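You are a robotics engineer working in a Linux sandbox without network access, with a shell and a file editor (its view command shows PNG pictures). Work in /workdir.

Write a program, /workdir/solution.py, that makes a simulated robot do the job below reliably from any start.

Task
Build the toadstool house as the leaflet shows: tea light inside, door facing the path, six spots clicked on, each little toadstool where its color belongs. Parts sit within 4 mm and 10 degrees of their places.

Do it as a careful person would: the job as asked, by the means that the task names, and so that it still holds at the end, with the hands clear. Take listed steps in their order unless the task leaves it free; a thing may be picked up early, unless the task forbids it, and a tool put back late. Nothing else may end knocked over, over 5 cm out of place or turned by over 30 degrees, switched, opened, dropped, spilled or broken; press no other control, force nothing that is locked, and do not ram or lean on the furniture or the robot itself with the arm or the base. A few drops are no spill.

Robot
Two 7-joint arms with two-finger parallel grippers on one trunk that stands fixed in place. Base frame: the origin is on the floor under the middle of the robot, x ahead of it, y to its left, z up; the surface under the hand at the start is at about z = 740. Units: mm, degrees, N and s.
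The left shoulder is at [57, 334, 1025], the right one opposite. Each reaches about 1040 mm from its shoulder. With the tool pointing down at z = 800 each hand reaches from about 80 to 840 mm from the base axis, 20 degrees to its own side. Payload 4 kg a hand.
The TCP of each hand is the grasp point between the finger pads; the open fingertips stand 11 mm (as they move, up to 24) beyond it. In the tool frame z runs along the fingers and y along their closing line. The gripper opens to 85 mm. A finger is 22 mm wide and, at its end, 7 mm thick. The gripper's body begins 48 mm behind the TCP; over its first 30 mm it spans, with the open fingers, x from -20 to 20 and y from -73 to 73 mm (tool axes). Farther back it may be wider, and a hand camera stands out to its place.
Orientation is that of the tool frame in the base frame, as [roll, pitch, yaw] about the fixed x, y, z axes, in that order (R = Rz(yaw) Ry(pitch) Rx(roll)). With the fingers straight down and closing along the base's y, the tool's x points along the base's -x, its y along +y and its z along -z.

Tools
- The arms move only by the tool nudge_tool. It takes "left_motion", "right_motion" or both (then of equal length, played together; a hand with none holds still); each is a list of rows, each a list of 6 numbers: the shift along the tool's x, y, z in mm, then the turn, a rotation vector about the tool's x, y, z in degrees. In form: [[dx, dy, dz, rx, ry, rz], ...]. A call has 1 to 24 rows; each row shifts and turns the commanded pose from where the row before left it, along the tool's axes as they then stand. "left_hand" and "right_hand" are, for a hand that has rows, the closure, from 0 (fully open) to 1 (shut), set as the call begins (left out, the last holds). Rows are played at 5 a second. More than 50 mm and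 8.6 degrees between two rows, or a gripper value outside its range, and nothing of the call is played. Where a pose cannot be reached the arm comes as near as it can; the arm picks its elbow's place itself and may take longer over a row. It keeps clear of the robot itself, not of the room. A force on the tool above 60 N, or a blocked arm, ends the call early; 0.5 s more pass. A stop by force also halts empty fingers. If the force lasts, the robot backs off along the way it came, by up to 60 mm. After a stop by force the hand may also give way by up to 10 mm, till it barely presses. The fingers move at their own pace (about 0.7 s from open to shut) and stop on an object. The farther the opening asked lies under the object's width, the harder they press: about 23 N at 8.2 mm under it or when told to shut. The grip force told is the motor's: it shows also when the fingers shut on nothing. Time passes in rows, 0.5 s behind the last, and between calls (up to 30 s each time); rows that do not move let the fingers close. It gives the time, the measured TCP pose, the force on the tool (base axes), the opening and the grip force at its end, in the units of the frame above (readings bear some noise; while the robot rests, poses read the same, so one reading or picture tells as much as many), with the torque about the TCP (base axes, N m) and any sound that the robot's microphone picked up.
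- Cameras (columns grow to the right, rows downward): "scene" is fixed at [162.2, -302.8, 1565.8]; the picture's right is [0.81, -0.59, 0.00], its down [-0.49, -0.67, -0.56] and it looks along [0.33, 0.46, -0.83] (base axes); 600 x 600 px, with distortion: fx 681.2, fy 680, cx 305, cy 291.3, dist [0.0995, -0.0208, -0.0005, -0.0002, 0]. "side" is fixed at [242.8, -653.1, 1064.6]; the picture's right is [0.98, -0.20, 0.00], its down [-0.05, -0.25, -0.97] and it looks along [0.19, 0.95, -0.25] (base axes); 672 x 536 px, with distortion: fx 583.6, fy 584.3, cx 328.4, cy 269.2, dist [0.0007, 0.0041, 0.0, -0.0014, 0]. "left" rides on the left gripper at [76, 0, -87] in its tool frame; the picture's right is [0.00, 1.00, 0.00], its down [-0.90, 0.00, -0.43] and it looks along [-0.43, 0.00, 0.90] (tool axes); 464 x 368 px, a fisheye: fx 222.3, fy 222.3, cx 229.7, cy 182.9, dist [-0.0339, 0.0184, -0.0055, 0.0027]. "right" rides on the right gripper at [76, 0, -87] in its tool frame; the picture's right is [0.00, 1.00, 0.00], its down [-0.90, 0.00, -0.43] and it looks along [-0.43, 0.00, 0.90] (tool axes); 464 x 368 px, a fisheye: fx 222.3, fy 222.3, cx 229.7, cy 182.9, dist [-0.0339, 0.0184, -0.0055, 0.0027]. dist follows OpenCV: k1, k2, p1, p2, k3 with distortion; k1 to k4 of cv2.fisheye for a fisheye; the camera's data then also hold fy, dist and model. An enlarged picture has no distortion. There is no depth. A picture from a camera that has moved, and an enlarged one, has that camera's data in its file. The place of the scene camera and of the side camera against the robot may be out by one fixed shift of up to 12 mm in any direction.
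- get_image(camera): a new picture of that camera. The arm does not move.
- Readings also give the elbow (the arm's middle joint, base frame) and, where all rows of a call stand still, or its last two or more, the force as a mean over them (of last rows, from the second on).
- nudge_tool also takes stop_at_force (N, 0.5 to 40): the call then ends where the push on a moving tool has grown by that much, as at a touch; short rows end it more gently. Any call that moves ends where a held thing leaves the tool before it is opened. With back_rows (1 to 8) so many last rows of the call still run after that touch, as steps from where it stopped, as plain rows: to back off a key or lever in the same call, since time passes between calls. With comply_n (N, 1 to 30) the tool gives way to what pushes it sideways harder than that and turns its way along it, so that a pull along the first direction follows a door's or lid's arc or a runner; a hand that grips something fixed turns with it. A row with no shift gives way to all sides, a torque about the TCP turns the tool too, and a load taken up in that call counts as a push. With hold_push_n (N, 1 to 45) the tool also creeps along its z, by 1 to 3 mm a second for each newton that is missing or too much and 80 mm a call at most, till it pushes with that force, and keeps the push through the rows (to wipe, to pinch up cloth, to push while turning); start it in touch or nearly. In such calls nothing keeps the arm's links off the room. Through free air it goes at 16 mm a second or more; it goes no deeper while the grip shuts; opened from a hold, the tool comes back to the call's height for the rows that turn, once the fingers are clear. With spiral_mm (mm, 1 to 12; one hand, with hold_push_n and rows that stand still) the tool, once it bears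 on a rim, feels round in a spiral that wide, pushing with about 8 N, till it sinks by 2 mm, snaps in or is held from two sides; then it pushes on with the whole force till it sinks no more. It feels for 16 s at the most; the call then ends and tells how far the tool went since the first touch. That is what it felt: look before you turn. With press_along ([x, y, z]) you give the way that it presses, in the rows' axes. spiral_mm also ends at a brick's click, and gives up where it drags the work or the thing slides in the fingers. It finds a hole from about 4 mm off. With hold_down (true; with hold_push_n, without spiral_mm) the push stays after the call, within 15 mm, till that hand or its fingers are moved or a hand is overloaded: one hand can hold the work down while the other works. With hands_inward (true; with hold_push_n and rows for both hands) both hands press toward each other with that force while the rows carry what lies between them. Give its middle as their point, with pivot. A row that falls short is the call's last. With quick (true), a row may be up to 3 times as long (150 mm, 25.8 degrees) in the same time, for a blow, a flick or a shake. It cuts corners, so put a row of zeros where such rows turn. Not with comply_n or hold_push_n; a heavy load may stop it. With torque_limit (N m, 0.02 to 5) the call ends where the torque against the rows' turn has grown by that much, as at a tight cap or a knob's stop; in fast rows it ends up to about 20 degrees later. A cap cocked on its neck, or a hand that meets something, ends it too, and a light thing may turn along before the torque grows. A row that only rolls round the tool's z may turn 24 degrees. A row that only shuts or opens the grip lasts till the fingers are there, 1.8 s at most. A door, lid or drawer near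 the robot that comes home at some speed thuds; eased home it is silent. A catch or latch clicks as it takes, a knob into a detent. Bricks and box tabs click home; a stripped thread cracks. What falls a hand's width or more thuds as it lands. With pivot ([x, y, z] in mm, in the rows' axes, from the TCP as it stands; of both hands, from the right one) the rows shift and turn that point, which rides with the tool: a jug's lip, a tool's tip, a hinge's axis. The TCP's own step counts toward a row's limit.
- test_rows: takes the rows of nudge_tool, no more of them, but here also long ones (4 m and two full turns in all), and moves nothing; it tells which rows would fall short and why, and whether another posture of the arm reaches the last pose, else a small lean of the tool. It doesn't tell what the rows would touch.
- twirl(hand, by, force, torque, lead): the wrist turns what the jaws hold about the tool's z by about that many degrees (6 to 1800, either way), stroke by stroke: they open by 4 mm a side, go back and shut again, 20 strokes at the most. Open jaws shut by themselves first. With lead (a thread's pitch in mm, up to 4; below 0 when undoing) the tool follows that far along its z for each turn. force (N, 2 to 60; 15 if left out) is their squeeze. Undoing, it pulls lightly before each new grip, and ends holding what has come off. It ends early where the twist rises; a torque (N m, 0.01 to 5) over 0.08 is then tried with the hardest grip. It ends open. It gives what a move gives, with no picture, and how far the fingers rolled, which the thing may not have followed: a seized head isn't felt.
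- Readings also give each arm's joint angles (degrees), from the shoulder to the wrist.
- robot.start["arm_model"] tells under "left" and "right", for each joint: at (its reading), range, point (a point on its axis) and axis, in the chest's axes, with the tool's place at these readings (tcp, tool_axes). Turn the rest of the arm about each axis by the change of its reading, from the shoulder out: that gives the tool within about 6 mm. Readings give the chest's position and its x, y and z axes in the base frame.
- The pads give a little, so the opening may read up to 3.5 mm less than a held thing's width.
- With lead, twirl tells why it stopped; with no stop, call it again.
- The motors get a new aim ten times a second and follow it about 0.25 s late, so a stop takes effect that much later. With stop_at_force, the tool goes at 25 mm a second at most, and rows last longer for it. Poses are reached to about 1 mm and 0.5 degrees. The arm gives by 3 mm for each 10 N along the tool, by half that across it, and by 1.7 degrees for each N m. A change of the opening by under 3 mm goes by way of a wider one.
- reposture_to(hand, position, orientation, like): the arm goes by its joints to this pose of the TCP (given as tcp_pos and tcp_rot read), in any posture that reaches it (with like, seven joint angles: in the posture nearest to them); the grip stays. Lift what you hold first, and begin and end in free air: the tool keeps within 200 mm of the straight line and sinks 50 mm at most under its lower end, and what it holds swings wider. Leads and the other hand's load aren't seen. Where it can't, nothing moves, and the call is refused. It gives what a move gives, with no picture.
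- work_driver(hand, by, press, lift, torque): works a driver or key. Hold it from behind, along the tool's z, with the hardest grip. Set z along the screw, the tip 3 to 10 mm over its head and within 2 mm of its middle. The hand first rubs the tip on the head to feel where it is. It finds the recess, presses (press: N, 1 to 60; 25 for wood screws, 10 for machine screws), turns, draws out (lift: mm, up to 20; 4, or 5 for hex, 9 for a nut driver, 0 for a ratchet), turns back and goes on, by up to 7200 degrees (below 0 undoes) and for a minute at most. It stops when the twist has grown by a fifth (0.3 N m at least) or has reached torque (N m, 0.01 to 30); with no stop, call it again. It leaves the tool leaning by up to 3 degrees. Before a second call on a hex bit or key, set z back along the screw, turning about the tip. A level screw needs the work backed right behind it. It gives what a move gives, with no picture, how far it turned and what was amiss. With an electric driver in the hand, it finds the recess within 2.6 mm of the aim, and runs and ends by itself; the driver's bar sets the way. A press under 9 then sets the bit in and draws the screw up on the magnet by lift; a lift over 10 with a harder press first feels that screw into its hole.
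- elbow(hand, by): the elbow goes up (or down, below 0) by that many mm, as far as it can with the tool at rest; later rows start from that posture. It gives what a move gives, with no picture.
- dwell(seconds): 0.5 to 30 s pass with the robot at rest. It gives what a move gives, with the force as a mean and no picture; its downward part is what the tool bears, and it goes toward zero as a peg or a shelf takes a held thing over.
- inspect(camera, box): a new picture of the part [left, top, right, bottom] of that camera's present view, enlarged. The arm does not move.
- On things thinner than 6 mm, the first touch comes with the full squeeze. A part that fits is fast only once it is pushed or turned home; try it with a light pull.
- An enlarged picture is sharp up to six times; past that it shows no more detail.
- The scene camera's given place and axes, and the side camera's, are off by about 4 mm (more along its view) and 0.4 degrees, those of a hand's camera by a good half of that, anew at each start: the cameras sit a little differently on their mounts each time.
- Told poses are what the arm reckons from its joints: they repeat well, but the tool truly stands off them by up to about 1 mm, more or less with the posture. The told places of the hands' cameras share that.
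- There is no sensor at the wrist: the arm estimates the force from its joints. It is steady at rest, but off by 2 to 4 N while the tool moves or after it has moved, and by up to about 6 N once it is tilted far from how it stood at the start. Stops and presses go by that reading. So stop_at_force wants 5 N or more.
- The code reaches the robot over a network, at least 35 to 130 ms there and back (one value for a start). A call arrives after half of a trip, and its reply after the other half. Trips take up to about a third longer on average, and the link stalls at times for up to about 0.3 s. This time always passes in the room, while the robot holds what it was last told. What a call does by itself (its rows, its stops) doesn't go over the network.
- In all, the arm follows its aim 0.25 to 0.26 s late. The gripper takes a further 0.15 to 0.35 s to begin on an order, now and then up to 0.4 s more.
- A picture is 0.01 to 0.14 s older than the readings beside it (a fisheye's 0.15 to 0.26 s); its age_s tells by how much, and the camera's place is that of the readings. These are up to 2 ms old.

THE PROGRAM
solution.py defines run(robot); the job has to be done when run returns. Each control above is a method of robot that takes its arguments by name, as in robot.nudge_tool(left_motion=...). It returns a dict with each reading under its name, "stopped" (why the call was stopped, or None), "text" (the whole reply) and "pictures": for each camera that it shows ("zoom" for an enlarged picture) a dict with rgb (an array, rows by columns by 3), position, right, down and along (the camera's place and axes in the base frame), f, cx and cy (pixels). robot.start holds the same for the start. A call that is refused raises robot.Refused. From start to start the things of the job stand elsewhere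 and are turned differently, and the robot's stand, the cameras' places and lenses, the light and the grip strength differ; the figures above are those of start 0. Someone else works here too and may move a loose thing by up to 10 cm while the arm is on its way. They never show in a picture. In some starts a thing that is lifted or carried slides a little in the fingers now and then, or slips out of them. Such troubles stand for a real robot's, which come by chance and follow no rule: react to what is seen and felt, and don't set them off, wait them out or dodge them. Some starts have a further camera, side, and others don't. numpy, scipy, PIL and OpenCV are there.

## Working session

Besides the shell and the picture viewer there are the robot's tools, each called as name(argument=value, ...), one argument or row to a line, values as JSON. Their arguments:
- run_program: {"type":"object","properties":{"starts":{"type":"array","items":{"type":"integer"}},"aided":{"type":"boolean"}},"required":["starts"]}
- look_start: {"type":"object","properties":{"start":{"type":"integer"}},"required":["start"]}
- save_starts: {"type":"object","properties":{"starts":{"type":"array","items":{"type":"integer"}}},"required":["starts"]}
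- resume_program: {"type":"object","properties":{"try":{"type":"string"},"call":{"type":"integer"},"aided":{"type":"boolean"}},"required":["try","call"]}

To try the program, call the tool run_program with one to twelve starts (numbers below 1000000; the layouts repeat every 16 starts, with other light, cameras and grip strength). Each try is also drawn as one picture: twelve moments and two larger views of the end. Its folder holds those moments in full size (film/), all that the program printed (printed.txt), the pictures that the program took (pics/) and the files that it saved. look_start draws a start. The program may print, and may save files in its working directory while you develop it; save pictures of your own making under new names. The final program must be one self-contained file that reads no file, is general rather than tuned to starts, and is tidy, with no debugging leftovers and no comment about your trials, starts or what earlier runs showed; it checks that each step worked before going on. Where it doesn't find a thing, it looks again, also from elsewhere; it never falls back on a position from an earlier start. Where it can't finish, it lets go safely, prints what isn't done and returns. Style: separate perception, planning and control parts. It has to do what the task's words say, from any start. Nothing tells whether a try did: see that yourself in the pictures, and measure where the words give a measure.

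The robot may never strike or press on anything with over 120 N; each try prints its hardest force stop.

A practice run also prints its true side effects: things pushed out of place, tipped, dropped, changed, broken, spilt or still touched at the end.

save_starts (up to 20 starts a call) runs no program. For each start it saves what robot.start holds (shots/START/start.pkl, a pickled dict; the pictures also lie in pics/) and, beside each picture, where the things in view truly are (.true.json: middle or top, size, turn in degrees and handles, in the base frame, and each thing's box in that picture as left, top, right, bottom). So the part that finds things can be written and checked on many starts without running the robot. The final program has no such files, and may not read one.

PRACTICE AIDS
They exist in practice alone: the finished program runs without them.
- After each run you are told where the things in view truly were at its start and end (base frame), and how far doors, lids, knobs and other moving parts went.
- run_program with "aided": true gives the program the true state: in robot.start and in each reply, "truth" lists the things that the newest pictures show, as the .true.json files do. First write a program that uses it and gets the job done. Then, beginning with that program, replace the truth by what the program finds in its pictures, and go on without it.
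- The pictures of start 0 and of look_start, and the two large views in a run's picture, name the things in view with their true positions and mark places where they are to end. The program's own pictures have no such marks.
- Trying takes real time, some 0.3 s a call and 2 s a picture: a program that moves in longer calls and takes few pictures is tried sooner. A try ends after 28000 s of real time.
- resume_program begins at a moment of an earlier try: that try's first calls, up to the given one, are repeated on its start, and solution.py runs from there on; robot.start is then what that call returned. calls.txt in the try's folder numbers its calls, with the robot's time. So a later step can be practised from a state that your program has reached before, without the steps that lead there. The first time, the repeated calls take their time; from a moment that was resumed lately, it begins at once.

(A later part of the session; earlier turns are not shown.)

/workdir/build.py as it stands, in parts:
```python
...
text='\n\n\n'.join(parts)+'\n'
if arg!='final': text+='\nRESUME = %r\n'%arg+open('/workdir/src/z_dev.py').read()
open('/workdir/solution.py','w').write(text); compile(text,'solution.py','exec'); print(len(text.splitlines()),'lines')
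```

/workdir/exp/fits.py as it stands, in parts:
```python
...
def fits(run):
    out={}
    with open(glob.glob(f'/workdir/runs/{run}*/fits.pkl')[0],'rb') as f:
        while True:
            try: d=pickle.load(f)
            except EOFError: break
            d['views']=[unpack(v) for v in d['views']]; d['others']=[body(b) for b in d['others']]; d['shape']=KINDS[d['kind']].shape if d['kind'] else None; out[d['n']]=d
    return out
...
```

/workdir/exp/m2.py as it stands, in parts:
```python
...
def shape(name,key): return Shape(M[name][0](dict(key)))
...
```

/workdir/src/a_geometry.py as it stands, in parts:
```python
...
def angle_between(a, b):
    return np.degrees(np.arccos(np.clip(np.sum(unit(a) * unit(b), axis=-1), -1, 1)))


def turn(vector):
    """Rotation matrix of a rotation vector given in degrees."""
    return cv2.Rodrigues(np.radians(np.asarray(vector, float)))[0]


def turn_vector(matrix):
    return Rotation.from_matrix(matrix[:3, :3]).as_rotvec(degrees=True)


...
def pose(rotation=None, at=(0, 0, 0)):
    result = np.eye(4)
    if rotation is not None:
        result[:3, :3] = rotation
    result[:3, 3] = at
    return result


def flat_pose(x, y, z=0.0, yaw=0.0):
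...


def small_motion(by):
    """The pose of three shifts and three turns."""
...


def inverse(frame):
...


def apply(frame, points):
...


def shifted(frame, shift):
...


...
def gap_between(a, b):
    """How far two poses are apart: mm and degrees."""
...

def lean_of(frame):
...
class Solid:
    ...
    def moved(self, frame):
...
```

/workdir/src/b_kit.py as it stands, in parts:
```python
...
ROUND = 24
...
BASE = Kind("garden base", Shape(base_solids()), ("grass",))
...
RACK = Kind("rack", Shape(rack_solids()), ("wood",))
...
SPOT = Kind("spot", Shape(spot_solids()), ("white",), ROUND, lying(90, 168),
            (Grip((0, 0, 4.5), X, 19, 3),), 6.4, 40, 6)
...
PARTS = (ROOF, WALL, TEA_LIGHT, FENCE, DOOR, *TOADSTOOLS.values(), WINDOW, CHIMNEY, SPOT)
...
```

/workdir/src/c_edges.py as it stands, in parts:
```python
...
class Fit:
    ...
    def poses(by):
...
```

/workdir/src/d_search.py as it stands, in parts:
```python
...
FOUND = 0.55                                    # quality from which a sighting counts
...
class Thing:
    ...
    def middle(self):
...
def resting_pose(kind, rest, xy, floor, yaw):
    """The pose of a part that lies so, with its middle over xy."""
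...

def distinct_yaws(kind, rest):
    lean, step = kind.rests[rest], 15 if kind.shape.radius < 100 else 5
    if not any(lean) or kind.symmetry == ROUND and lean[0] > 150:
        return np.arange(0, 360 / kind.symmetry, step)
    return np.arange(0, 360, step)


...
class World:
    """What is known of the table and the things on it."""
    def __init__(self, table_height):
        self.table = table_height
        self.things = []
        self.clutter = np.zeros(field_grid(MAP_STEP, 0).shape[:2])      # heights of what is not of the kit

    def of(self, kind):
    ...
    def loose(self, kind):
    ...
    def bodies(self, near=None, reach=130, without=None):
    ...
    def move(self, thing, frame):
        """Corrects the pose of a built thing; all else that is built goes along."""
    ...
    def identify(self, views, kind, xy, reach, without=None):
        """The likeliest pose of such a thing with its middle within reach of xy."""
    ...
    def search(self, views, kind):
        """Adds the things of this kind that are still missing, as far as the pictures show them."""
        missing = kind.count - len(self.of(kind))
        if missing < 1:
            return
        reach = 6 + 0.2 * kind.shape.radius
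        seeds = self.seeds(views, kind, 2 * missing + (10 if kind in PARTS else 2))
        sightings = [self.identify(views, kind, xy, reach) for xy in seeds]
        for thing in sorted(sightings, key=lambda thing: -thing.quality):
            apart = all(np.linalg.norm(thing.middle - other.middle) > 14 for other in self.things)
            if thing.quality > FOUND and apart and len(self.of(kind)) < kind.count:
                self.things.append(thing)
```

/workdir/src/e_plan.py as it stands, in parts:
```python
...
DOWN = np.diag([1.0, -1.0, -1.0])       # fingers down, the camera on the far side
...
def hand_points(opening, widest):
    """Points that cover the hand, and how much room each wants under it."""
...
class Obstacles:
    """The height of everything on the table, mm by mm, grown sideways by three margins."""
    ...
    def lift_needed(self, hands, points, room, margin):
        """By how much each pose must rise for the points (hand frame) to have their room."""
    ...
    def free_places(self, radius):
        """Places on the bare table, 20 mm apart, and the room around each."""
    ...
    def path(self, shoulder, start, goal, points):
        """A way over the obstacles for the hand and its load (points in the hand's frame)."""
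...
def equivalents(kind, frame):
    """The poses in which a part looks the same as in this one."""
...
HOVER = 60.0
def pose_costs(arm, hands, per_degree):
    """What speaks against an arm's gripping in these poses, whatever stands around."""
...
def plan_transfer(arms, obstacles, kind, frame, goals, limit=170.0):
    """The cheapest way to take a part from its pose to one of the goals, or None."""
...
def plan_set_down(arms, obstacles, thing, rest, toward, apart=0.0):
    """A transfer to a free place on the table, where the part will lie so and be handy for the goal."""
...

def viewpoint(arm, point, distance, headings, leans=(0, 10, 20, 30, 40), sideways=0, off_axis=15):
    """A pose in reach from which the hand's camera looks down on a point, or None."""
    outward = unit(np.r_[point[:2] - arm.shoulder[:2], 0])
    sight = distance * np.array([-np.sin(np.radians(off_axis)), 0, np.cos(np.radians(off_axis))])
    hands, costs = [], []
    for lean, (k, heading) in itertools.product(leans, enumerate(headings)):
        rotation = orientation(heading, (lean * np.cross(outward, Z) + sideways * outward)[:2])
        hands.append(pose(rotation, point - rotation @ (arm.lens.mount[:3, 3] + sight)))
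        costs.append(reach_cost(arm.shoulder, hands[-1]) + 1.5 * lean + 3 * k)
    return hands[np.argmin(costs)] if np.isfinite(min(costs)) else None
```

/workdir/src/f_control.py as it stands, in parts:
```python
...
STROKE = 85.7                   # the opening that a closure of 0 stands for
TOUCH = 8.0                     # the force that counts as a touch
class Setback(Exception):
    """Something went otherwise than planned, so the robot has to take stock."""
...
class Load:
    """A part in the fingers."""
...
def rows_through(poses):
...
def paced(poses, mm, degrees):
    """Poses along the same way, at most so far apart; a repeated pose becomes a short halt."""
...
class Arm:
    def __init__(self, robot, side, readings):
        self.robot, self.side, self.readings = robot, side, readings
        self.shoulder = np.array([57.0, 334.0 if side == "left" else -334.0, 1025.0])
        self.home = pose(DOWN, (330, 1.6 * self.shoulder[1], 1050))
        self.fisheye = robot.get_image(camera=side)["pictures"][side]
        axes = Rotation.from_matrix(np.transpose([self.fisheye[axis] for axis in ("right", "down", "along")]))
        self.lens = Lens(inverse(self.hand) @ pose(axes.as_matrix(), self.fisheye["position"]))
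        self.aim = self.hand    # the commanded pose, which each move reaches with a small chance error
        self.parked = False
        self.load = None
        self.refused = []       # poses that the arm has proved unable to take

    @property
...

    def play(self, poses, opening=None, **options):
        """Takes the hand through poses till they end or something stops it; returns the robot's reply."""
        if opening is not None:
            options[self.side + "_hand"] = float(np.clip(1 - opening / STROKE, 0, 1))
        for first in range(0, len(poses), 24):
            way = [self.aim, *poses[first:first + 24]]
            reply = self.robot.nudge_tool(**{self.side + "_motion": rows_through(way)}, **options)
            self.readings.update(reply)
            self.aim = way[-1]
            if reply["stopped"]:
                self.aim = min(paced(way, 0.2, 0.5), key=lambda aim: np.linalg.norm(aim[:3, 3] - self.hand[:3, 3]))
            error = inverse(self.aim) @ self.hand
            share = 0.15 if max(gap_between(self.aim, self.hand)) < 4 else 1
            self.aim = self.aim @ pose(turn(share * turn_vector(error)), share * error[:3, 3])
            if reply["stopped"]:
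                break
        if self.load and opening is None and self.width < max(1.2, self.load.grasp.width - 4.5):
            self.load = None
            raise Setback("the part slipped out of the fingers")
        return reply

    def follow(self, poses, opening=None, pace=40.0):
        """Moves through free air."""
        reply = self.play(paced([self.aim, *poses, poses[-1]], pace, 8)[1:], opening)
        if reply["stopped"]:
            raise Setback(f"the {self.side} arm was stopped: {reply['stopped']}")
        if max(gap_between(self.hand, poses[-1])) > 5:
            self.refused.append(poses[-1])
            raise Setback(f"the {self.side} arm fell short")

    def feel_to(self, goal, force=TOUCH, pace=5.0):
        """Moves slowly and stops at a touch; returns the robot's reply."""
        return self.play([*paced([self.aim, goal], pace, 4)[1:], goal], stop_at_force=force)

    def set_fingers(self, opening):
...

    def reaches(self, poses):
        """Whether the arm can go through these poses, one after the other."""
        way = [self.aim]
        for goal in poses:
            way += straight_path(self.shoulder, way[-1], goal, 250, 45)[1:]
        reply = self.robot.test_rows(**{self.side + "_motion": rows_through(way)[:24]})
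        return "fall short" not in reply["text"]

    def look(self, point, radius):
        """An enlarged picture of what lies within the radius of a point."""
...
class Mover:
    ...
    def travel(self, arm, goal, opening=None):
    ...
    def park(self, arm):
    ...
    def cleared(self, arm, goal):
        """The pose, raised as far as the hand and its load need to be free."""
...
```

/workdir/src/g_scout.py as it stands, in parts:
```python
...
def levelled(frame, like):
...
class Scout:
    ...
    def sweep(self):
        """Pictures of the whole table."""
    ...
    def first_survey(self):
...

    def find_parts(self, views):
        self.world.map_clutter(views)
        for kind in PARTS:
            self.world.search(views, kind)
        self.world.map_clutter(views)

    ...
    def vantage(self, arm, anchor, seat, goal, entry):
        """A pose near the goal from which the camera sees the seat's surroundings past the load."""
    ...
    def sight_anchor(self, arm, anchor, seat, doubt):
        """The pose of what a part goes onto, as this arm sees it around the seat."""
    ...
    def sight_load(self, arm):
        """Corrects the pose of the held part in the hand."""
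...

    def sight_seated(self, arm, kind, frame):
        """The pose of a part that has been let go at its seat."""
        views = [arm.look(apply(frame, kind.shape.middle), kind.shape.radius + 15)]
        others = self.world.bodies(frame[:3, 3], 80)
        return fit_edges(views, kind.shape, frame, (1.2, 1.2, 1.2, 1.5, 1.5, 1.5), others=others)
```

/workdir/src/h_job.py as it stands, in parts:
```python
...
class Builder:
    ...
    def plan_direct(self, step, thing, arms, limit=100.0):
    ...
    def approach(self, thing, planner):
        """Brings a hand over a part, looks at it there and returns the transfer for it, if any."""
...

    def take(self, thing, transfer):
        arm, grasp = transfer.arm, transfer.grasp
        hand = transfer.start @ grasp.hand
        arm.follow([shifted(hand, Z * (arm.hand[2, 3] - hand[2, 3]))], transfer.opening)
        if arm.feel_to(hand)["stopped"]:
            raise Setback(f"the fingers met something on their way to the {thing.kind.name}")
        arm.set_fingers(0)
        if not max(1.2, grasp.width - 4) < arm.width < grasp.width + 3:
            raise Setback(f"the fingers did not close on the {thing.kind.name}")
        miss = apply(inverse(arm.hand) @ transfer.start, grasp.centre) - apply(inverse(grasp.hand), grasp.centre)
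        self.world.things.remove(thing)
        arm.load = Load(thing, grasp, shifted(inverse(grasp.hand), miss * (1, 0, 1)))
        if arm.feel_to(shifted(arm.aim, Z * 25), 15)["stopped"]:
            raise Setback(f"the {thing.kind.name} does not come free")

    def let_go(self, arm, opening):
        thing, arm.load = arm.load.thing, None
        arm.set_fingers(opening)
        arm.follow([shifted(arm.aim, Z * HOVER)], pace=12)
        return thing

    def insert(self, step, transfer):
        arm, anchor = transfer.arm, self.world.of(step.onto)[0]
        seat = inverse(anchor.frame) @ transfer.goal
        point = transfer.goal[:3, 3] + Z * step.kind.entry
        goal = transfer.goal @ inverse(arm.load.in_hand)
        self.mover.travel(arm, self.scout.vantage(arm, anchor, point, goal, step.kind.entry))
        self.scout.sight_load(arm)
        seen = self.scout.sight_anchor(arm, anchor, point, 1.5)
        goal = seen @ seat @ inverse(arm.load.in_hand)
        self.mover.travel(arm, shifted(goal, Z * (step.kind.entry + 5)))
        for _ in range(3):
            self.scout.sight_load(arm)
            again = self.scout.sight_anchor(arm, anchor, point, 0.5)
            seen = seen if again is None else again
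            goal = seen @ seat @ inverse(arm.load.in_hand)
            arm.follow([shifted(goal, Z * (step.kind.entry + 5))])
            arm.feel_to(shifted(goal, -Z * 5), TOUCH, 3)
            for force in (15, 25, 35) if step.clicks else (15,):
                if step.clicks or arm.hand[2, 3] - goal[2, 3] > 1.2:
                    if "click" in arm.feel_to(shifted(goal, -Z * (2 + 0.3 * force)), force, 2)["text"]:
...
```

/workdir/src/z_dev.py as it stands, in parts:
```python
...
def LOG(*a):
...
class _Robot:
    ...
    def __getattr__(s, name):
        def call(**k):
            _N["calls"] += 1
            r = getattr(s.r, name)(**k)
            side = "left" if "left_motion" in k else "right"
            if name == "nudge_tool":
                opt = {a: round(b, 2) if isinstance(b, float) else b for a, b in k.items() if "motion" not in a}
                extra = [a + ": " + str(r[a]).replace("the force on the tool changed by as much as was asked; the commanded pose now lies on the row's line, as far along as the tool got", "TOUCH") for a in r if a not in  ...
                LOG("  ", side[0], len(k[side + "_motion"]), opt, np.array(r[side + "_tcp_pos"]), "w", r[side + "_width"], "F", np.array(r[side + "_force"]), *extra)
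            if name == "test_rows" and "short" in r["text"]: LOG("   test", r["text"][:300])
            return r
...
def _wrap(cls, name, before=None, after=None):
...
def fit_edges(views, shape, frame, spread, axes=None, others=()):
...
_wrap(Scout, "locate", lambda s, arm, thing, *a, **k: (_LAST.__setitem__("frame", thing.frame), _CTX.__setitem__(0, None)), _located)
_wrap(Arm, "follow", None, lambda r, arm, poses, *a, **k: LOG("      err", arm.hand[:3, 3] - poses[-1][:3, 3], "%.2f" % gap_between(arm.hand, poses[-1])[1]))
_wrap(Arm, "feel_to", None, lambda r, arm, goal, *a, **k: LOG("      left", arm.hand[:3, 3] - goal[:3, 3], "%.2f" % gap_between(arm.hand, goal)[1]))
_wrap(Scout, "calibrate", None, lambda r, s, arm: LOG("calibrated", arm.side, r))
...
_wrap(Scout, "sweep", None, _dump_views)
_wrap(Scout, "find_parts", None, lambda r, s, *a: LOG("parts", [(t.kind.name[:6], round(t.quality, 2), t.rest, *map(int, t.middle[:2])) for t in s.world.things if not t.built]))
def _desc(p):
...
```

View /tmp/o.png

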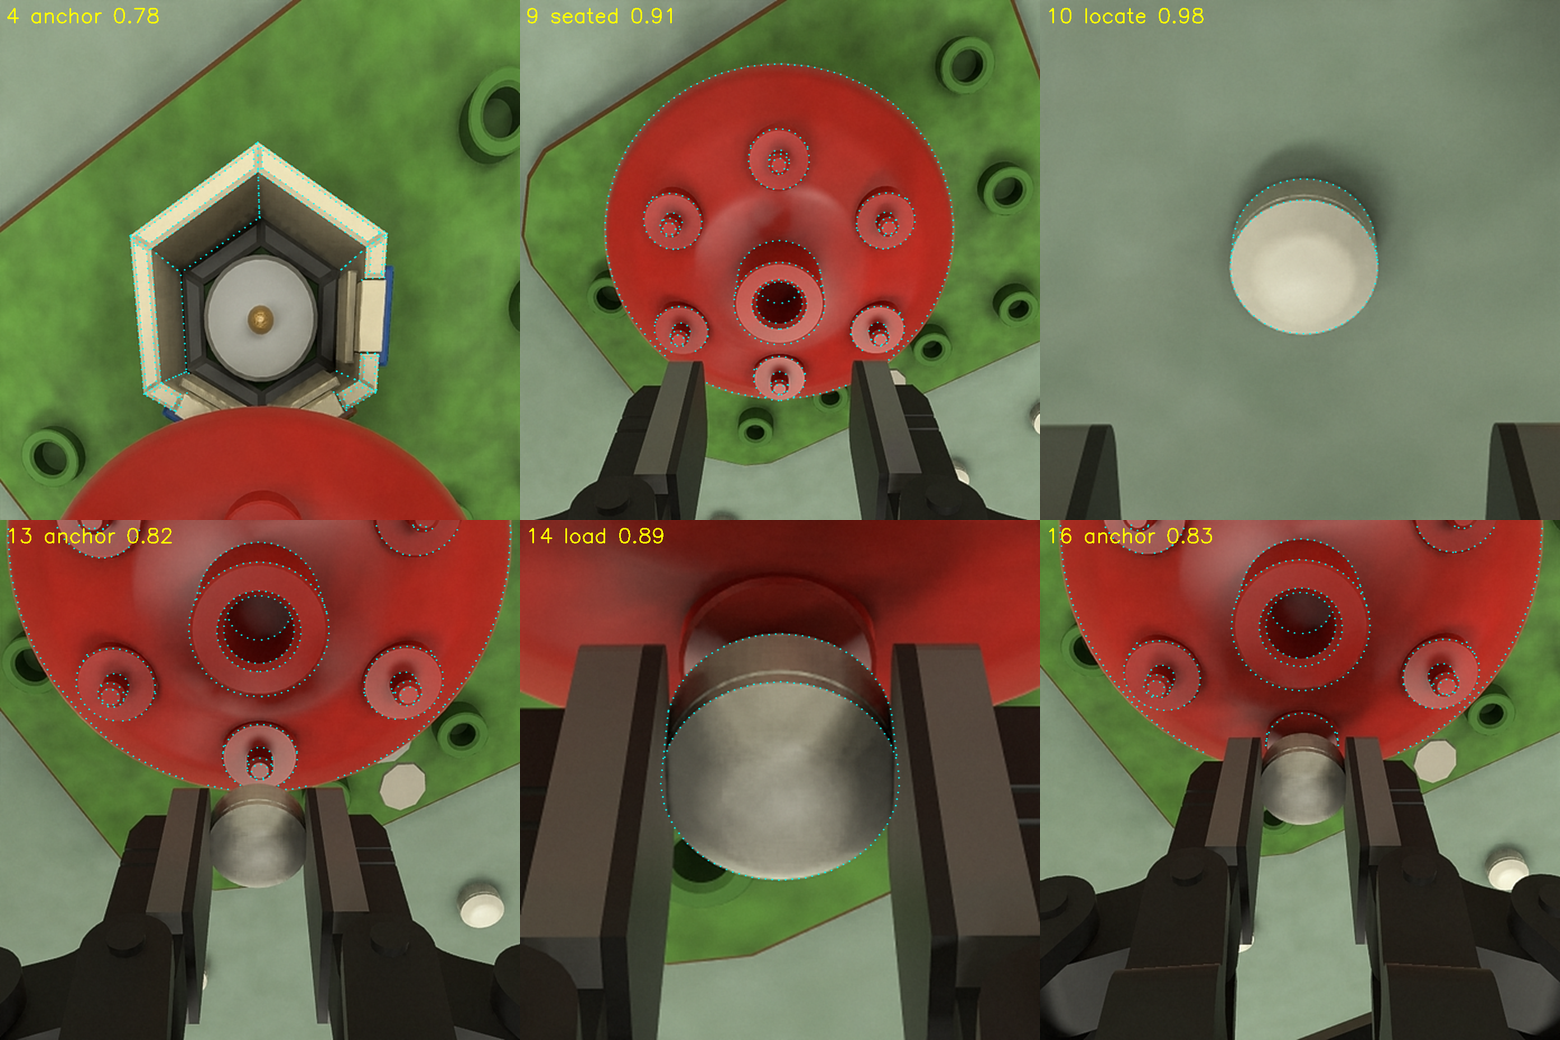

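View /workdir/runs/009_start0/film.png

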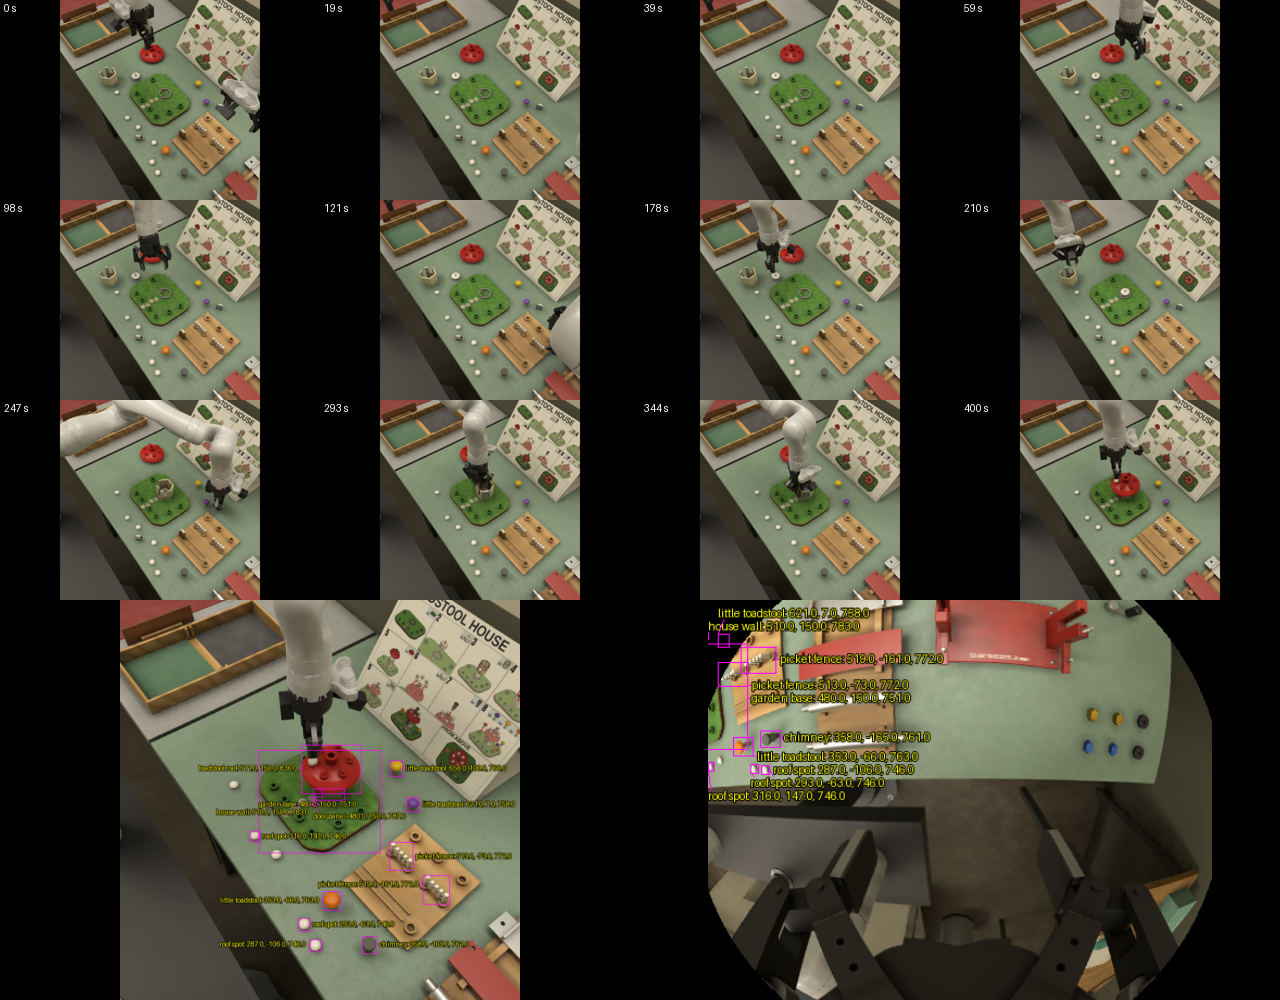

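```bash
cd /workdir
python3 - <<'EOF'
p='src/f_control.py'; s=open(p).read()
a=s.index("    def play(self"); b=s.index("    def feel_to(self")
s=s[:a]+'''    def play(self, poses, opening=None, **options):
        """Takes the hand through poses; returns why it stopped before their end, if it did."""
        if opening is not None:
            options[self.side + "_hand"] = float(np.clip(1 - opening / STROKE, 0, 1))
        for first in range(0, len(poses), 24):
            way = [self.aim, *poses[first:first + 24]]
            reply = self.robot.nudge_tool(**{self.side + "_motion": rows_through(way)}, **options)
            self.readings.update(reply)
            self.sounds += str(reply.get("heard", ""))
            self.aim = way[-1]
            if reply["stopped"]:
                self.aim = min(paced(way, 0.3, 0.5), key=lambda aim: sum(gap_between(aim, self.hand)))
                break
        if self.load and self.width < max(1.2, self.load.grasp.width - 12):
            self.load = None
            raise Setback("a part slipped out of the fingers")
        return reply["stopped"]

    def follow(self, poses, opening=None, pace=40.0):
        """Moves through free air."""
        for way in (poses, poses[-1:]):
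            stopped = self.play(paced([self.aim, *way, way[-1]], pace, 8)[1:], opening)
            if stopped:
                raise Setback(f"the {self.side} arm {stopped}")
            error = inverse(self.aim) @ self.hand
            if max(gap_between(self.aim, self.hand)) < 3:
                self.aim = self.aim @ small_motion(0.15 * np.r_[error[:3, 3], turn_vector(error)])
                return
            self.aim = self.hand
        self.refused.append(poses[-1])
        raise Setback(f"the {self.side} arm fell short")

'''+s[b:]
s=s.replace('''"""Moves slowly and stops at a touch; returns the robot's reply."""''','''"""Moves slowly; returns whether a touch stopped it."""''')
s=s.replace("return self.play([*paced([self.aim, goal], pace, 4)[1:], goal], stop_at_force=force)","return bool(self.play([*paced([self.aim, goal], pace, 4)[1:], goal], stop_at_force=force))")
s=s.replace('''        self.load = None
        self.refused''','''        self.load = None
        self.sounds = ""
        self.refused''')
s=s.replace('''    def reaches(self''','''    def rise(self, height):
        self.follow([shifted(self.aim, Z * height)], pace=12)

    def reaches(self''')
open(p,'w').write(s)

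p='src/e_plan.py'; s=open(p).read()
s=s.replace('''def viewpoint(arm''','''def plan_put_away(arm, obstacles):
    """A pose at a free place near by in which the arm can leave its load, however it holds it."""
    load, kind = arm.load, arm.load.thing.kind
    places, room = obstacles.free_places(kind.shape.radius + 16)
    merit = np.minimum(room, 70) - 0.1 * np.linalg.norm(places - arm.hand[:2, 3], axis=1)
    options = []
    for place, rest in itertools.product(places[np.argsort(-merit)[:24:4]], range(len(kind.rests))):
        goals = np.vstack([equivalents(kind, resting_pose(kind, rest, place, obstacles.table, yaw))[::1 if rest else ROUND]
                           for yaw in range(0, 360, 30)])
        hands = goals @ inverse(load.in_hand)
        costs = pose_costs(arm, hands, 0.3) + 40 * min(rest, 1)
        for k in np.argsort(costs)[:6]:
            lift = obstacles.lift_needed(hands[k], *hand_points(round(arm.width), round(arm.width) + 6), 3)
            options.append((costs[k] + 12 * max(lift, 0), goals[k]))
    return min(options, key=lambda option: option[0])[1]


def viewpoint(arm''')
open(p,'w').write(s)

p='src/d_search.py'; s=open(p).read()
s=s.replace('''        self.things = []
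''','''        self.things = []
        self.mistaken = []      # sightings that a closer look did not bear out
''')
s=s.replace('''        for thing in sorted(sightings, key=lambda thing: -thing.quality):
            apart''','''        for thing, other in itertools.product(sightings, self.mistaken):
            if other.kind is kind and np.linalg.norm(thing.middle - other.middle) < 10:
                thing.quality -= 0.12
        for thing in sorted(sightings, key=lambda thing: -thing.quality):
            apart''')
s=s.replace('''def distinct_yaws(''','''def rest_of(kind, frame):
    """Which of its ways to lie is nearest to this pose."""
    up = frame[2, :3]
    if kind.symmetry == ROUND:
        up = np.array([0, np.hypot(*up[:2]), up[2]])
    elif kind.symmetry == 2:
        up = np.abs(up)
    return int(np.argmin([angle_between(turn(rest)[2], up) for rest in kind.rests]))


def distinct_yaws(''')
open(p,'w').write(s)

p='src/g_scout.py'; s=open(p).read()
s=s.replace('''    def find_parts(self''','''    def take_stock(self):
        """Looks over the table anew: the base and the loose things may have been moved."""
        world, views = self.world, self.sweep()
        base = world.of(BASE)[0]
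        seen = world.identify(views, BASE, base.middle[:2], 8, base)
        if seen.quality < FOUND:
            bare = World(world.table)
            bare.search(views, BASE)
            if not bare.things:
                raise Setback("the garden base is not in sight")
            seen = bare.things[0]
        world.move(base, levelled(seen.frame, base.frame))
        for thing in [thing for thing in world.things if not thing.built]:
            seen = world.identify(views, thing.kind, thing.middle[:2], 8, thing)
            world.things.remove(thing)
            if seen.quality > max(FOUND, thing.quality - 0.2):
                world.things.append(seen)
        world.search(views, RACK)
        self.find_parts(views)

    def find_parts(self''')
a=s.index("    def sight_seated(")
s=s[:a]+'''    def sight_seated(self, arm, kind, seat):
        """Whether a part that has been let go sits at its seat."""
        views = [arm.look(apply(seat, kind.shape.middle), kind.shape.radius + 15)]
        fit = fit_edges(views, kind.shape, seat, (1.2, 1.2, 1.2, 2, 2, 1.5), others=self.world.bodies(seat[:3, 3], 80))
        shift = np.linalg.norm(apply(fit.frame, kind.shape.middle) - apply(seat, kind.shape.middle))
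        return fit.support > 0.55 and shift < 3.2 and lean_of(fit.frame) < 8
'''
open(p,'w').write(s)

p='src/h_job.py'; s=open(p).read()
a=s.index("    def take(self")
s=s[:a]+'''    def take(self, thing, transfer):
        arm, grasp = transfer.arm, transfer.grasp
        hand = transfer.start @ grasp.hand
        arm.follow([shifted(hand, Z * 25)], transfer.opening, 15)
        if not arm.feel_to(hand):
            arm.set_fingers(0)
        if not max(1.2, grasp.width - 4) < arm.width < grasp.width + 3:
            arm.set_fingers(max(transfer.opening, arm.width + 4))
            arm.rise(HOVER)
            raise Setback(f"the fingers did not get hold of the {thing.kind.name}")
        miss = apply(inverse(arm.hand) @ transfer.start, grasp.centre) - apply(inverse(grasp.hand), grasp.centre)
        self.world.things.remove(thing)
        arm.load = Load(thing, grasp, shifted(inverse(grasp.hand), miss * (1, 0, 1)))
        if arm.feel_to(shifted(arm.aim, Z * 20), 15):
            self.let_go(arm, transfer.opening)
            raise Setback(f"the {thing.kind.name} does not come free")

    def let_go(self, arm, opening):
        arm.load = None
        arm.set_fingers(opening)
        arm.rise(HOVER)

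    def set_down(self, arm, goal):
        """Leaves the load on the table in that pose."""
        thing = arm.load.thing
        self.mover.travel(arm, self.mover.cleared(arm, shifted(goal @ inverse(arm.load.in_hand), Z * 15)))
        self.scout.sight_load(arm)
        hand = goal @ inverse(arm.load.in_hand)
        arm.follow([shifted(hand, Z * (arm.aim[2, 3] - hand[2, 3]))])
        arm.feel_to(shifted(hand, -Z * 4), 6, 3)
        self.let_go(arm, arm.width + 7)
        self.world.things.append(Thing(thing.kind, goal, rest_of(thing.kind, goal), thing.quality))

    def press_home(self, arm, step, goal):
        """Lowers the load into its seat; returns whether it went all the way."""
        arm.sounds = ""
        for force in (TOUCH, 14):
            arm.feel_to(shifted(goal, -Z * (2.5 + 0.3 * force)), force, 3)
            if "snap" in arm.sounds if step.clicks else arm.hand[2, 3] - goal[2, 3] < 1.8:
                return True
        arm.feel_to(shifted(goal, Z * (step.kind.entry + 5)), 15)
        return False

    def insert(self, step, transfer):
        """Carries the load to its seat, lines it up by sight, lowers it in and checks that it sits."""
        arm, kind, anchor = transfer.arm, step.kind, self.world.of(step.onto)[0]
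        seat = inverse(anchor.frame) @ transfer.goal
        mouth = transfer.goal[:3, 3] + Z * kind.entry
        self.mover.travel(arm, self.scout.vantage(arm, anchor, mouth, transfer.goal @ inverse(arm.load.in_hand), kind.entry))
        seen = self.scout.sight_anchor(arm, anchor, mouth, 1.5)
        if seen is None:
            raise Setback(f"the {anchor.kind.name} is not where it was")
        self.scout.sight_load(arm)
        self.mover.travel(arm, shifted(seen @ seat @ inverse(arm.load.in_hand), Z * (kind.entry + 5)))
        for _ in range(4):
            self.scout.sight_load(arm)
            again = self.scout.sight_anchor(arm, anchor, mouth, 0.5)
            seen = seen if again is None else again
            goal = seen @ seat @ inverse(arm.load.in_hand)
            if max(gap_between(arm.aim, shifted(goal, Z * (kind.entry + 5)))) > 0.2:
                arm.follow([shifted(goal, Z * (kind.entry + 5))])
            if self.press_home(arm, step, goal):
                break
        else:
            raise Setback(f"the {kind.name} does not go in")
        self.let_go(arm, transfer.release)
        if "pop" in arm.sounds or not self.scout.sight_seated(arm, kind, anchor.frame @ seat):
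            raise Setback(f"the {kind.name} does not sit in its place")
        self.world.things.append(Thing(kind, anchor.frame @ seat, built=True))

    def move_aside(self, thing, planner):
        transfer = self.approach(thing, planner)
        if transfer:
            self.take(thing, transfer)
            self.set_down(transfer.arm, transfer.goal)
        return transfer is not None

    def make_room(self, thing):
        """Moves away a loose part that stands too near for the fingers."""
        def apart(other):
            return np.linalg.norm(other.middle[:2] - thing.middle[:2]) - other.kind.shape.radius

        def planner(other, arms):
            return plan_set_down(arms, Obstacles(self.world, other), other, other.rest, other.middle, 60)

        neighbours = [other for other in self.world.things if other.kind in PARTS and not other.built and other is not thing]
        return any(self.move_aside(other, planner) for other in sorted(neighbours, key=apart) if apart(other) < 70)

    def build(self, step):
        """Does one step: in one go if it can, else after setting a part down more handily."""
        for _ in range(7):
            things = sorted(self.world.loose(step.kind), key=lambda thing: -thing.quality)
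            if not things:
                raise Setback(f"no {step.kind.name} is in sight")
            plans = [self.plan_direct(step, thing, self.mover.arms) for thing in things]
            thing = things[np.argmin([plan.cost - 100 * min(thing.quality, 0.75) if plan else np.inf
                                      for thing, plan in zip(things, plans)])]
            transfer = self.approach(thing, functools.partial(self.plan_direct, step))
            if transfer:
                self.take(thing, transfer)
                return self.insert(step, transfer)
            if not (self.move_aside(thing, functools.partial(self.plan_aside, step)) or self.make_room(thing)):
                break
        raise Setback(f"no way was found to take the {step.kind.name}")

    def recover(self):
        """Gets back to a known state: the table looked over and the hands empty."""
        self.scout.take_stock()
        for arm in self.mover.arms:
            if arm.load:
                self.set_down(arm, plan_put_away(arm, Obstacles(self.world)))

    def work(self):
        if not self.world.things:
            self.scout.first_survey()
        setbacks = 0
        while self.todo and setbacks < 4:
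            try:
                if setbacks:
                    self.recover()
                self.build(self.todo[0])
                self.todo.pop(0)
                setbacks = 0
            except Setback as setback:
                print(f"Setback: {setback}.")
                setbacks += 1
        for arm in self.mover.arms:
            self.mover.park(arm)


def run(robot):
    Builder(robot).work()
'''
open(p,'w').write(s)
p='src/z_dev.py'; s=open(p).read()
s=s.replace('''not isinstance(r[a], list)]''','''not isinstance(r[a], list) and not a.startswith("stopped in")]''')
s=s.replace('''_wrap(Arm, "follow", None, lambda r, arm, poses, *a, **k: LOG("      err", arm.hand[:3, 3] - poses[-1][:3, 3], "%.2f" % gap_between(arm.hand, poses[-1])[1]))''','''_wrap(Arm, "follow", None, lambda r, arm, poses, *a, **k: max(gap_between(arm.hand, poses[-1])) > 1.2 and LOG("      err", arm.hand[:3, 3] - poses[-1][:3, 3], "%.2f" % gap_between(arm.hand, poses[-1])[1]))
_wrap(Builder, "press_home", None, lambda r, b, arm, step, goal: LOG("   PRESS", r, arm.hand[:3, 3] - goal[:3, 3], arm.sounds))''')
s=s.replace('''lambda r, arm, goal, *a, **k: LOG("      left"''','''lambda r, arm, goal, *a, **k: r and LOG("      left"''')
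s=s.replace("round(t.quality, 2), t.rest","round(float(t.quality), 2), t.rest")
open(p,'w').write(s)
EOF
python3 build.py /workdir/runs/008_start0/state206.pkl; cat > /tmp/prof.py <<'EOF'
exec(open('/workdir/exp/dev.py').read())
KINDS={k.name:k for k in (BASE,RACK,*PARTS)}
s=pickle.load(open('/workdir/runs/008_start0/state206.pkl','rb')); W=World(740); W.clutter=s['clutter']; W.things=[Thing(KINDS[n],*r) for n,*r in s['things']]
for k in KINDS.values():
    t=time.time(); n=len(k.shape.skin); print(k.name,n,'%.1f'%(time.time()-t),end='; ')
t=time.time(); ob=Obstacles(W); print('\nobst',time.time()-t)
class A:
    def __init__(s,side):
        s.side=side; s.shoulder=np.array([57,334 if side=='left' else -334,1025.]); s.hand=pose(DOWN,[330,s.shoulder[1]*1.6,1050]); s.parked=True; s.refused=[]
arms=[A('left'),A('right')]
th=W.loose(SPOT)[0]; t=time.time(); p=plan_transfer(arms,Obstacles(W,th),SPOT,th.frame,equivalents(SPOT,flat_pose(510,150,845)),100); print('plan',time.time()-t,p.cost)
t=time.time(); P=ob.path(arms[0].shoulder,arms[0].hand,pose(DOWN,[500,0,850]),hand_points(30,85)[0]); print('path',time.time()-t)
t=time.time(); paced(P,.3,.5); print('paced',time.time()-t)
EOF
OMP_NUM_THREADS=1 python3 /tmp/prof.py
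```

```text
1742 lines
garden base 176366 0.2; rack 101578 0.1; roof 46324 0.1; wall 31055 0.0; tea light 5232 0.0; fence 6102 0.0; door 7219 0.0; purple toadstool 2587 0.0; yellow toadstool 3027 0.0; orange toadstool 3627 0.0; window 5122 0.0; chimney 4116 0.0; spot 1470 0.0; 
obst 0.05400514602661133
plan 0.16586732864379883 6.346995581170357
path 0.018998146057128906
paced 0.008621692657470703
```

resume_program(
  try="008_start0",
  call=206,
)

```text
start 0: the program ran to its end; ended at 1124 s after 515 calls; force stops 0; side effects: house fence0 is still touched; picture: runs/010_start0/film.png
truly, at the start (base frame, mm): garden base middle [480.0, 150.0, 751.0], turned -90.0 degrees; battery tea light middle [461.0, 310.0, 758.0], turned -100.0 degrees; house wall middle [354.0, 361.0, 771.0], turned -166.0 degrees; door panel middle [441.0, -52.0, 776.0], turned -86.0 degrees; window panel middle [651.0, -41.0, 757.0], turned -60.0 degrees; window panel middle [303.0, 41.0, 757.0], turned 139.0 degrees; toadstool roof middle [606.0, 385.0, 768.0], turned 9.0 degrees; chimney middle [358.0, -165.0, 761.0], turned 1.0 degrees; little toadstool middle [353.0, -66.0, 763.0], turned 25.0 degrees; little toadstool middle [656.0, 100.0, 760.0], turned 149.0 degrees; little toadstool middle [621.0, 7.0, 758.0], turned 101.0 degrees; picket fence middle [513.0, -73.0, 772.0], turned -86.0 degrees; picket fence middle [519.0, -161.0, 772.0], turned -86.0 degrees; roof spot middle [293.0, -63.0, 746.0], turned 32.0 degrees; roof spot middle [316.0, 147.0, 746.0], turned -88.0 degrees; roof spot middle [287.0, -106.0, 746.0], turned -59.0 degrees
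truly, at the end (base frame, mm): garden base middle [480.0, 150.0, 751.0], turned -90.0 degrees; battery tea light middle [510.0, 150.0, 770.0], turned -69.0 degrees; house wall middle [511.0, 149.0, 783.0], turned -90.0 degrees; door panel middle [481.0, 149.0, 787.0], turned -90.0 degrees; window panel middle [496.0, 123.0, 797.0], turned -29.0 degrees; window panel middle [496.0, 176.0, 797.0], turned -150.0 degrees; toadstool roof middle [512.0, 149.0, 836.0], turned 30.0 degrees; chimney middle [511.0, 148.0, 870.0], turned 17.0 degrees; little toadstool middle [510.0, 242.0, 775.0], turned 24.0 degrees; little toadstool middle [523.0, 58.0, 772.0], turned 37.0 degrees; little toadstool middle [467.0, 61.0, 770.0], turned 43.0 degrees; picket fence middle [330.0, 535.0, 1025.0], turned 90.0 degrees; picket fence middle [649.0, 36.0, 762.0], turned -30.0 degrees; roof spot middle [544.0, 131.0, 851.0], turned 63.0 degrees; roof spot middle [544.0, 168.0, 851.0], turned -28.0 degrees; roof spot middle [512.0, 112.0, 851.0], turned -74.0 degrees
Setback: the yellow toadstool does not go in.
Setback: the yellow toadstool is not where it was.
Setback: the fence does not go in.
Setback: the garden base is not where it was.
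Setback: the garden base is not where it was.
Setback: the garden base is not where it was.
time 1216 calls 515
```

```bash
cd /workdir; grep -E "STEP|PRESS|SETB|seated|heard|test|take |err " runs/010_start0/log.txt | cut -c1-170 | head -120
```

```text
   3 c2 STEP 5 roof
  10 c5 take roof left cost 2 (w26 g0 tilt 0/0 open 16/6) to [509.88 150.15 808.5 ]
  33 c16    PRESS True [ 0.87 -0.52  0.39] 
  38 c18       err [ 1.52 -1.32  0.11] 0.16
  39 c19    fit8 seated roof sup 0.90 n 354 [ 0.21 -0.39 -0.24] [0.14 0.17 0.17]
  39 c19 STEP 6 spot
  45 c22 take spot left cost 4 (w19 g0 tilt 0/0 open 16/6) to [478.01 168.92 845.1 ]
  59 c30       err [ 0.83 -0.42 -0.78] 0.14
  65 c34    l 7 {'stop_at_force': 8.0} [479.6 167.8 870.2] w 18.8 F [-0.6  1.4  2.9] stopped: stopped in row 7 (left hand): TOUCH heard: snap
  65 c34    PRESS True [ 0.45 -0.07  0.68] snap
  68 c36       err [ 1.92 -0.57  0.31] 0.26
  69 c37    fit16 seated spot sup 0.99 n 237 [ 0.36 -0.34  1.2 ] [-0.01  0.11 -0.07]
  69 c37 STEP 7 spot
  74 c40 take spot left cost 7 (w19 g0 tilt 0/0 open 16/6) to [478.92 131.45 845.1 ]
  95 c52    l 7 {'stop_at_force': 8.0} [479.6 131.8 871. ] w 18.8 F [-1.9  1.8  2.9] stopped: stopped in row 6 (left hand): TOUCH heard: snap
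  95 c52    PRESS True [ 0.37 -0.22  0.8 ] snap
  99 c55    fit24 seated spot sup 0.98 n 237 [0.25 0.1  1.59] [0.05 0.04 0.04]
  99 c55 STEP 8 spot
 104 c58 take spot left cost 8 (w19 g0 tilt 0/0 open 16/6) to [511.32 113.54 845.1 ]
 123 c70    l 7 {'stop_at_force': 8.0} [511.7 112.4 870.3] w 18.8 F [-0.8  2.5  3. ] stopped: stopped in row 7 (left hand): TOUCH heard: snap
 123 c70    PRESS True [ 0.34 -0.59  0.83] snap
 126 c73    fit32 seated spot sup 0.98 n 237 [ 0.33 -0.62  1.61] [-0.15  0.08  0.02]
 126 c73 STEP 9 spot
 131 c76 take spot left cost 6 (w19 g0 tilt 0/0 open 16/6) to [543.34 131.03 845.1 ]
 152 c88    l 7 {'stop_at_force': 8.0} [545.3 130.  870.8] w 18.8 F [-0.1  1.5  0.3] stopped: stopped in row 7 (left hand): TOUCH heard: snap
 152 c88    PRESS True [ 0.3  -0.61  0.98] snap
 157 c91    fit40 seated spot sup 0.99 n 236 [-0.17 -0.52  1.64] [-0.07 -0.11 -0.04]
 157 c91 STEP 10 spot
 160 c93       err [ 0.79 -0.36 -1.73] 0.55
 162 c94 take spot left cost 13 (w19 g0 tilt 0/0 open 16/6) to [543.73 167.77 845.1 ]
 163 c95       err [ 0.24  0.   -1.32] 0.10
 181 c106    l 7 {'stop_at_force': 8.0} [544.  168.3 870. ] w 18.8 F [0.1 0.1 3.3] stopped: stopped in row 6 (left hand): TOUCH heard: snap
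 181 c106    PRESS True [-0.06 -0.15  1.49] snap
 186 c109    fit48 seated spot sup 0.98 n 242 [ 0.06 -0.08  1.34] [ 0.12 -0.17  0.04]
 186 c109 STEP 11 spot
 192 c112 take spot left cost 23 (w19 g6 tilt 0/0 open 16/6) to [511.62 186.42 845.1 ]
 215 c124    l 7 {'stop_at_force': 8.0} [511.5 190.7 870.9] w 18.8 F [-1.3  0.4  3. ] stopped: stopped in row 7 (left hand): TOUCH heard: snap
 215 c124    PRESS True [-0.21 -0.08  0.47] snap
 220 c127    fit56 seated spot sup 0.99 n 240 [-0.23 -0.36  1.36] [-0.03  0.04  0.  ]
 220 c127 STEP 12 chimney
 224 c129       err [-1.5   0.36 -0.3 ] 0.36
 226 c130 take chimney left cost 6 (w24 g0 tilt 0/0 open 16/6) to [511.76 148.89 849.5 ]
 227 c131       err [-1.93  0.23 -0.46] 0.01
 246 c142    PRESS True [-0.68 -0.52 -0.44] 
 251 c145    fit64 seated chimney sup 0.99 n 423 [-0.77 -0.79  0.28] [0.13 0.1  0.06]
 251 c145 STEP 13 purple toadstool
 255 c148 take purple toadstool left cost 5 (w25 g0 tilt 0/0 open 16/6) to [467.95  60.84 752.5 ]
 274 c160    PRESS True [-0.18 -0.46  0.72] 
 278 c162       err [ 0.54 -0.95 -0.54] 0.16
 279 c163    fit72 seated purple toadstool sup 1.00 n 180 [-0.04  0.19  0.26] [ 1.98 -0.14 -0.02]
 279 c163 STEP 14 yellow toadstool
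 283 c166 take yellow toadstool left cost 2 (w27 g0 tilt 0/0 open 16/6) to [522.24  57.98 752.5 ]
 313 c180    PRESS False [ 3.5   1.24 14.65] 
 327 c187    PRESS False [-0.56  0.31 14.45] 
 339 c193    PRESS False [-0.58  0.37 13.98] 
 353 c199    PRESS False [-0.11  0.22 14.99] 
 353 c199 SETBACK the yellow toadstool does not go in
 408 c219       err [-1.2 -0.2 -0.6] 0.30
 421 c224       err [-0.5   0.94  0.62] 0.12
 426 c226       err [-1.09  0.19 -0.84] 0.32
 499 c243 STEP 14 yellow toadstool
 504 c246 SETBACK the yellow toadstool is not where it was
 545 c266       err [-1.4  0.9 -0.2] 0.17
 599 c284 STEP 14 yellow toadstool
 624 c288 take yellow toadstool left cost 80 (w27 g10 tilt 14/60 open 16/5) to [524.9   57.64 752.5 ]
 637 c293       err [-0.47  0.85  1.39] 0.12
 651 c300    PRESS True [-0.48 -0.36  0.94] 
 656 c303    fit99 seated yellow toadstool sup 0.97 n 131 [-0.34 -0.44 -0.35] [-0.81  1.16  0.  ]
 656 c303 STEP 15 orange toadstool
 661 c305       err [ 0.24 -1.21 -1.12] 0.52
 663 c306 take orange toadstool left cost 6 (w31 g0 tilt 0/0 open 16/6) to [510.64 242.6  752.49]
 665 c307       err [ 0.01 -0.29 -1.26] 0.45
 687 c317    PRESS True [ 0.4  -0.13  0.71] 
 692 c320    fit107 seated orange toadstool sup 0.99 n 120 [-0.02  0.26  0.69] [0.07 0.84 0.1 ]
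 692 c320 STEP 16 fence
 696 c322       err [ 1.06 -0.46 -0.75] 0.29
 698 c323 take fence left cost 15 (w6 g0 tilt 10/10 open 16/6) to [409.96 200.02 752.47]
 699 c324       err [ 1.16 -0.26 -1.21] 0.36
 730 c337    PRESS False [ 0.18 -0.21 14.35] 
 741 c343    PRESS False [ 0.53 -0.32 14.5 ] 
 754 c349    PRESS False [ 0.01 -0.04 14.48] 
 766 c355    PRESS False [ 0.43 -0.32 14.44] 
 766 c355 SETBACK the fence does not go in
 775 c357       err [-1.88  1.04 -0.53] 0.24
 779 c359       err [-1.08  0.74 -0.53] 0.22
 782 c361       err [-1.13  0.89 -0.18] 0.15
 786 c363       err [-1.09  1.43 -0.23] 0.38
 789 c365       err [-1.18  0.34  0.27] 0.22
 799 c371       err [-0.98 -0.46 -1.53] 0.14
 877 c399 STEP 16 fence
 882 c402 take fence left cost 13 (w6 g0 tilt 10/10 open 16/6) to [414.65 196.09 751.56]
 894 c407       err [-0.84 -0.85 -0.72] 0.14
 896 c408 SETBACK the garden base is not where it was
 902 c409       err [-1.5 -0.7  0.3] 0.25
 957 c429       err [-0.9  -0.9   0.08] 0.17
 963 c431       err [-0.9  -1.3   0.28] 0.17
 967 c433       err [-1.   -0.86  0.42] 0.26
 980 c439       err [-0.6  -0.9  -0.82] 0.10
1037 c452 STEP 16 fence
1042 c455 take fence left cost 17 (w6 g4 tilt 10/11 open 16/6) to [416.91 193.8  750.69]
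1055 c461 SETBACK the garden base is not where it was
1064 c463       err [-1.28  0.44 -0.83] 0.14
1068 c465       err [-1.08  0.84 -0.83] 0.14
1078 c469       err [-1.09  0.63 -0.73] 0.07
1092 c475       err [-0.98  0.14 -0.73] 0.00
1096 c477       err [-0.98 -0.26 -1.03] 0.10
1196 c505 STEP 16 fence
1202 c508 take fence left cost 21 (w52 g15 tilt 0/0 open 16/6) to [421.22 190.14 749.14]
1213 c514 SETBACK the garden base is not where it was
```

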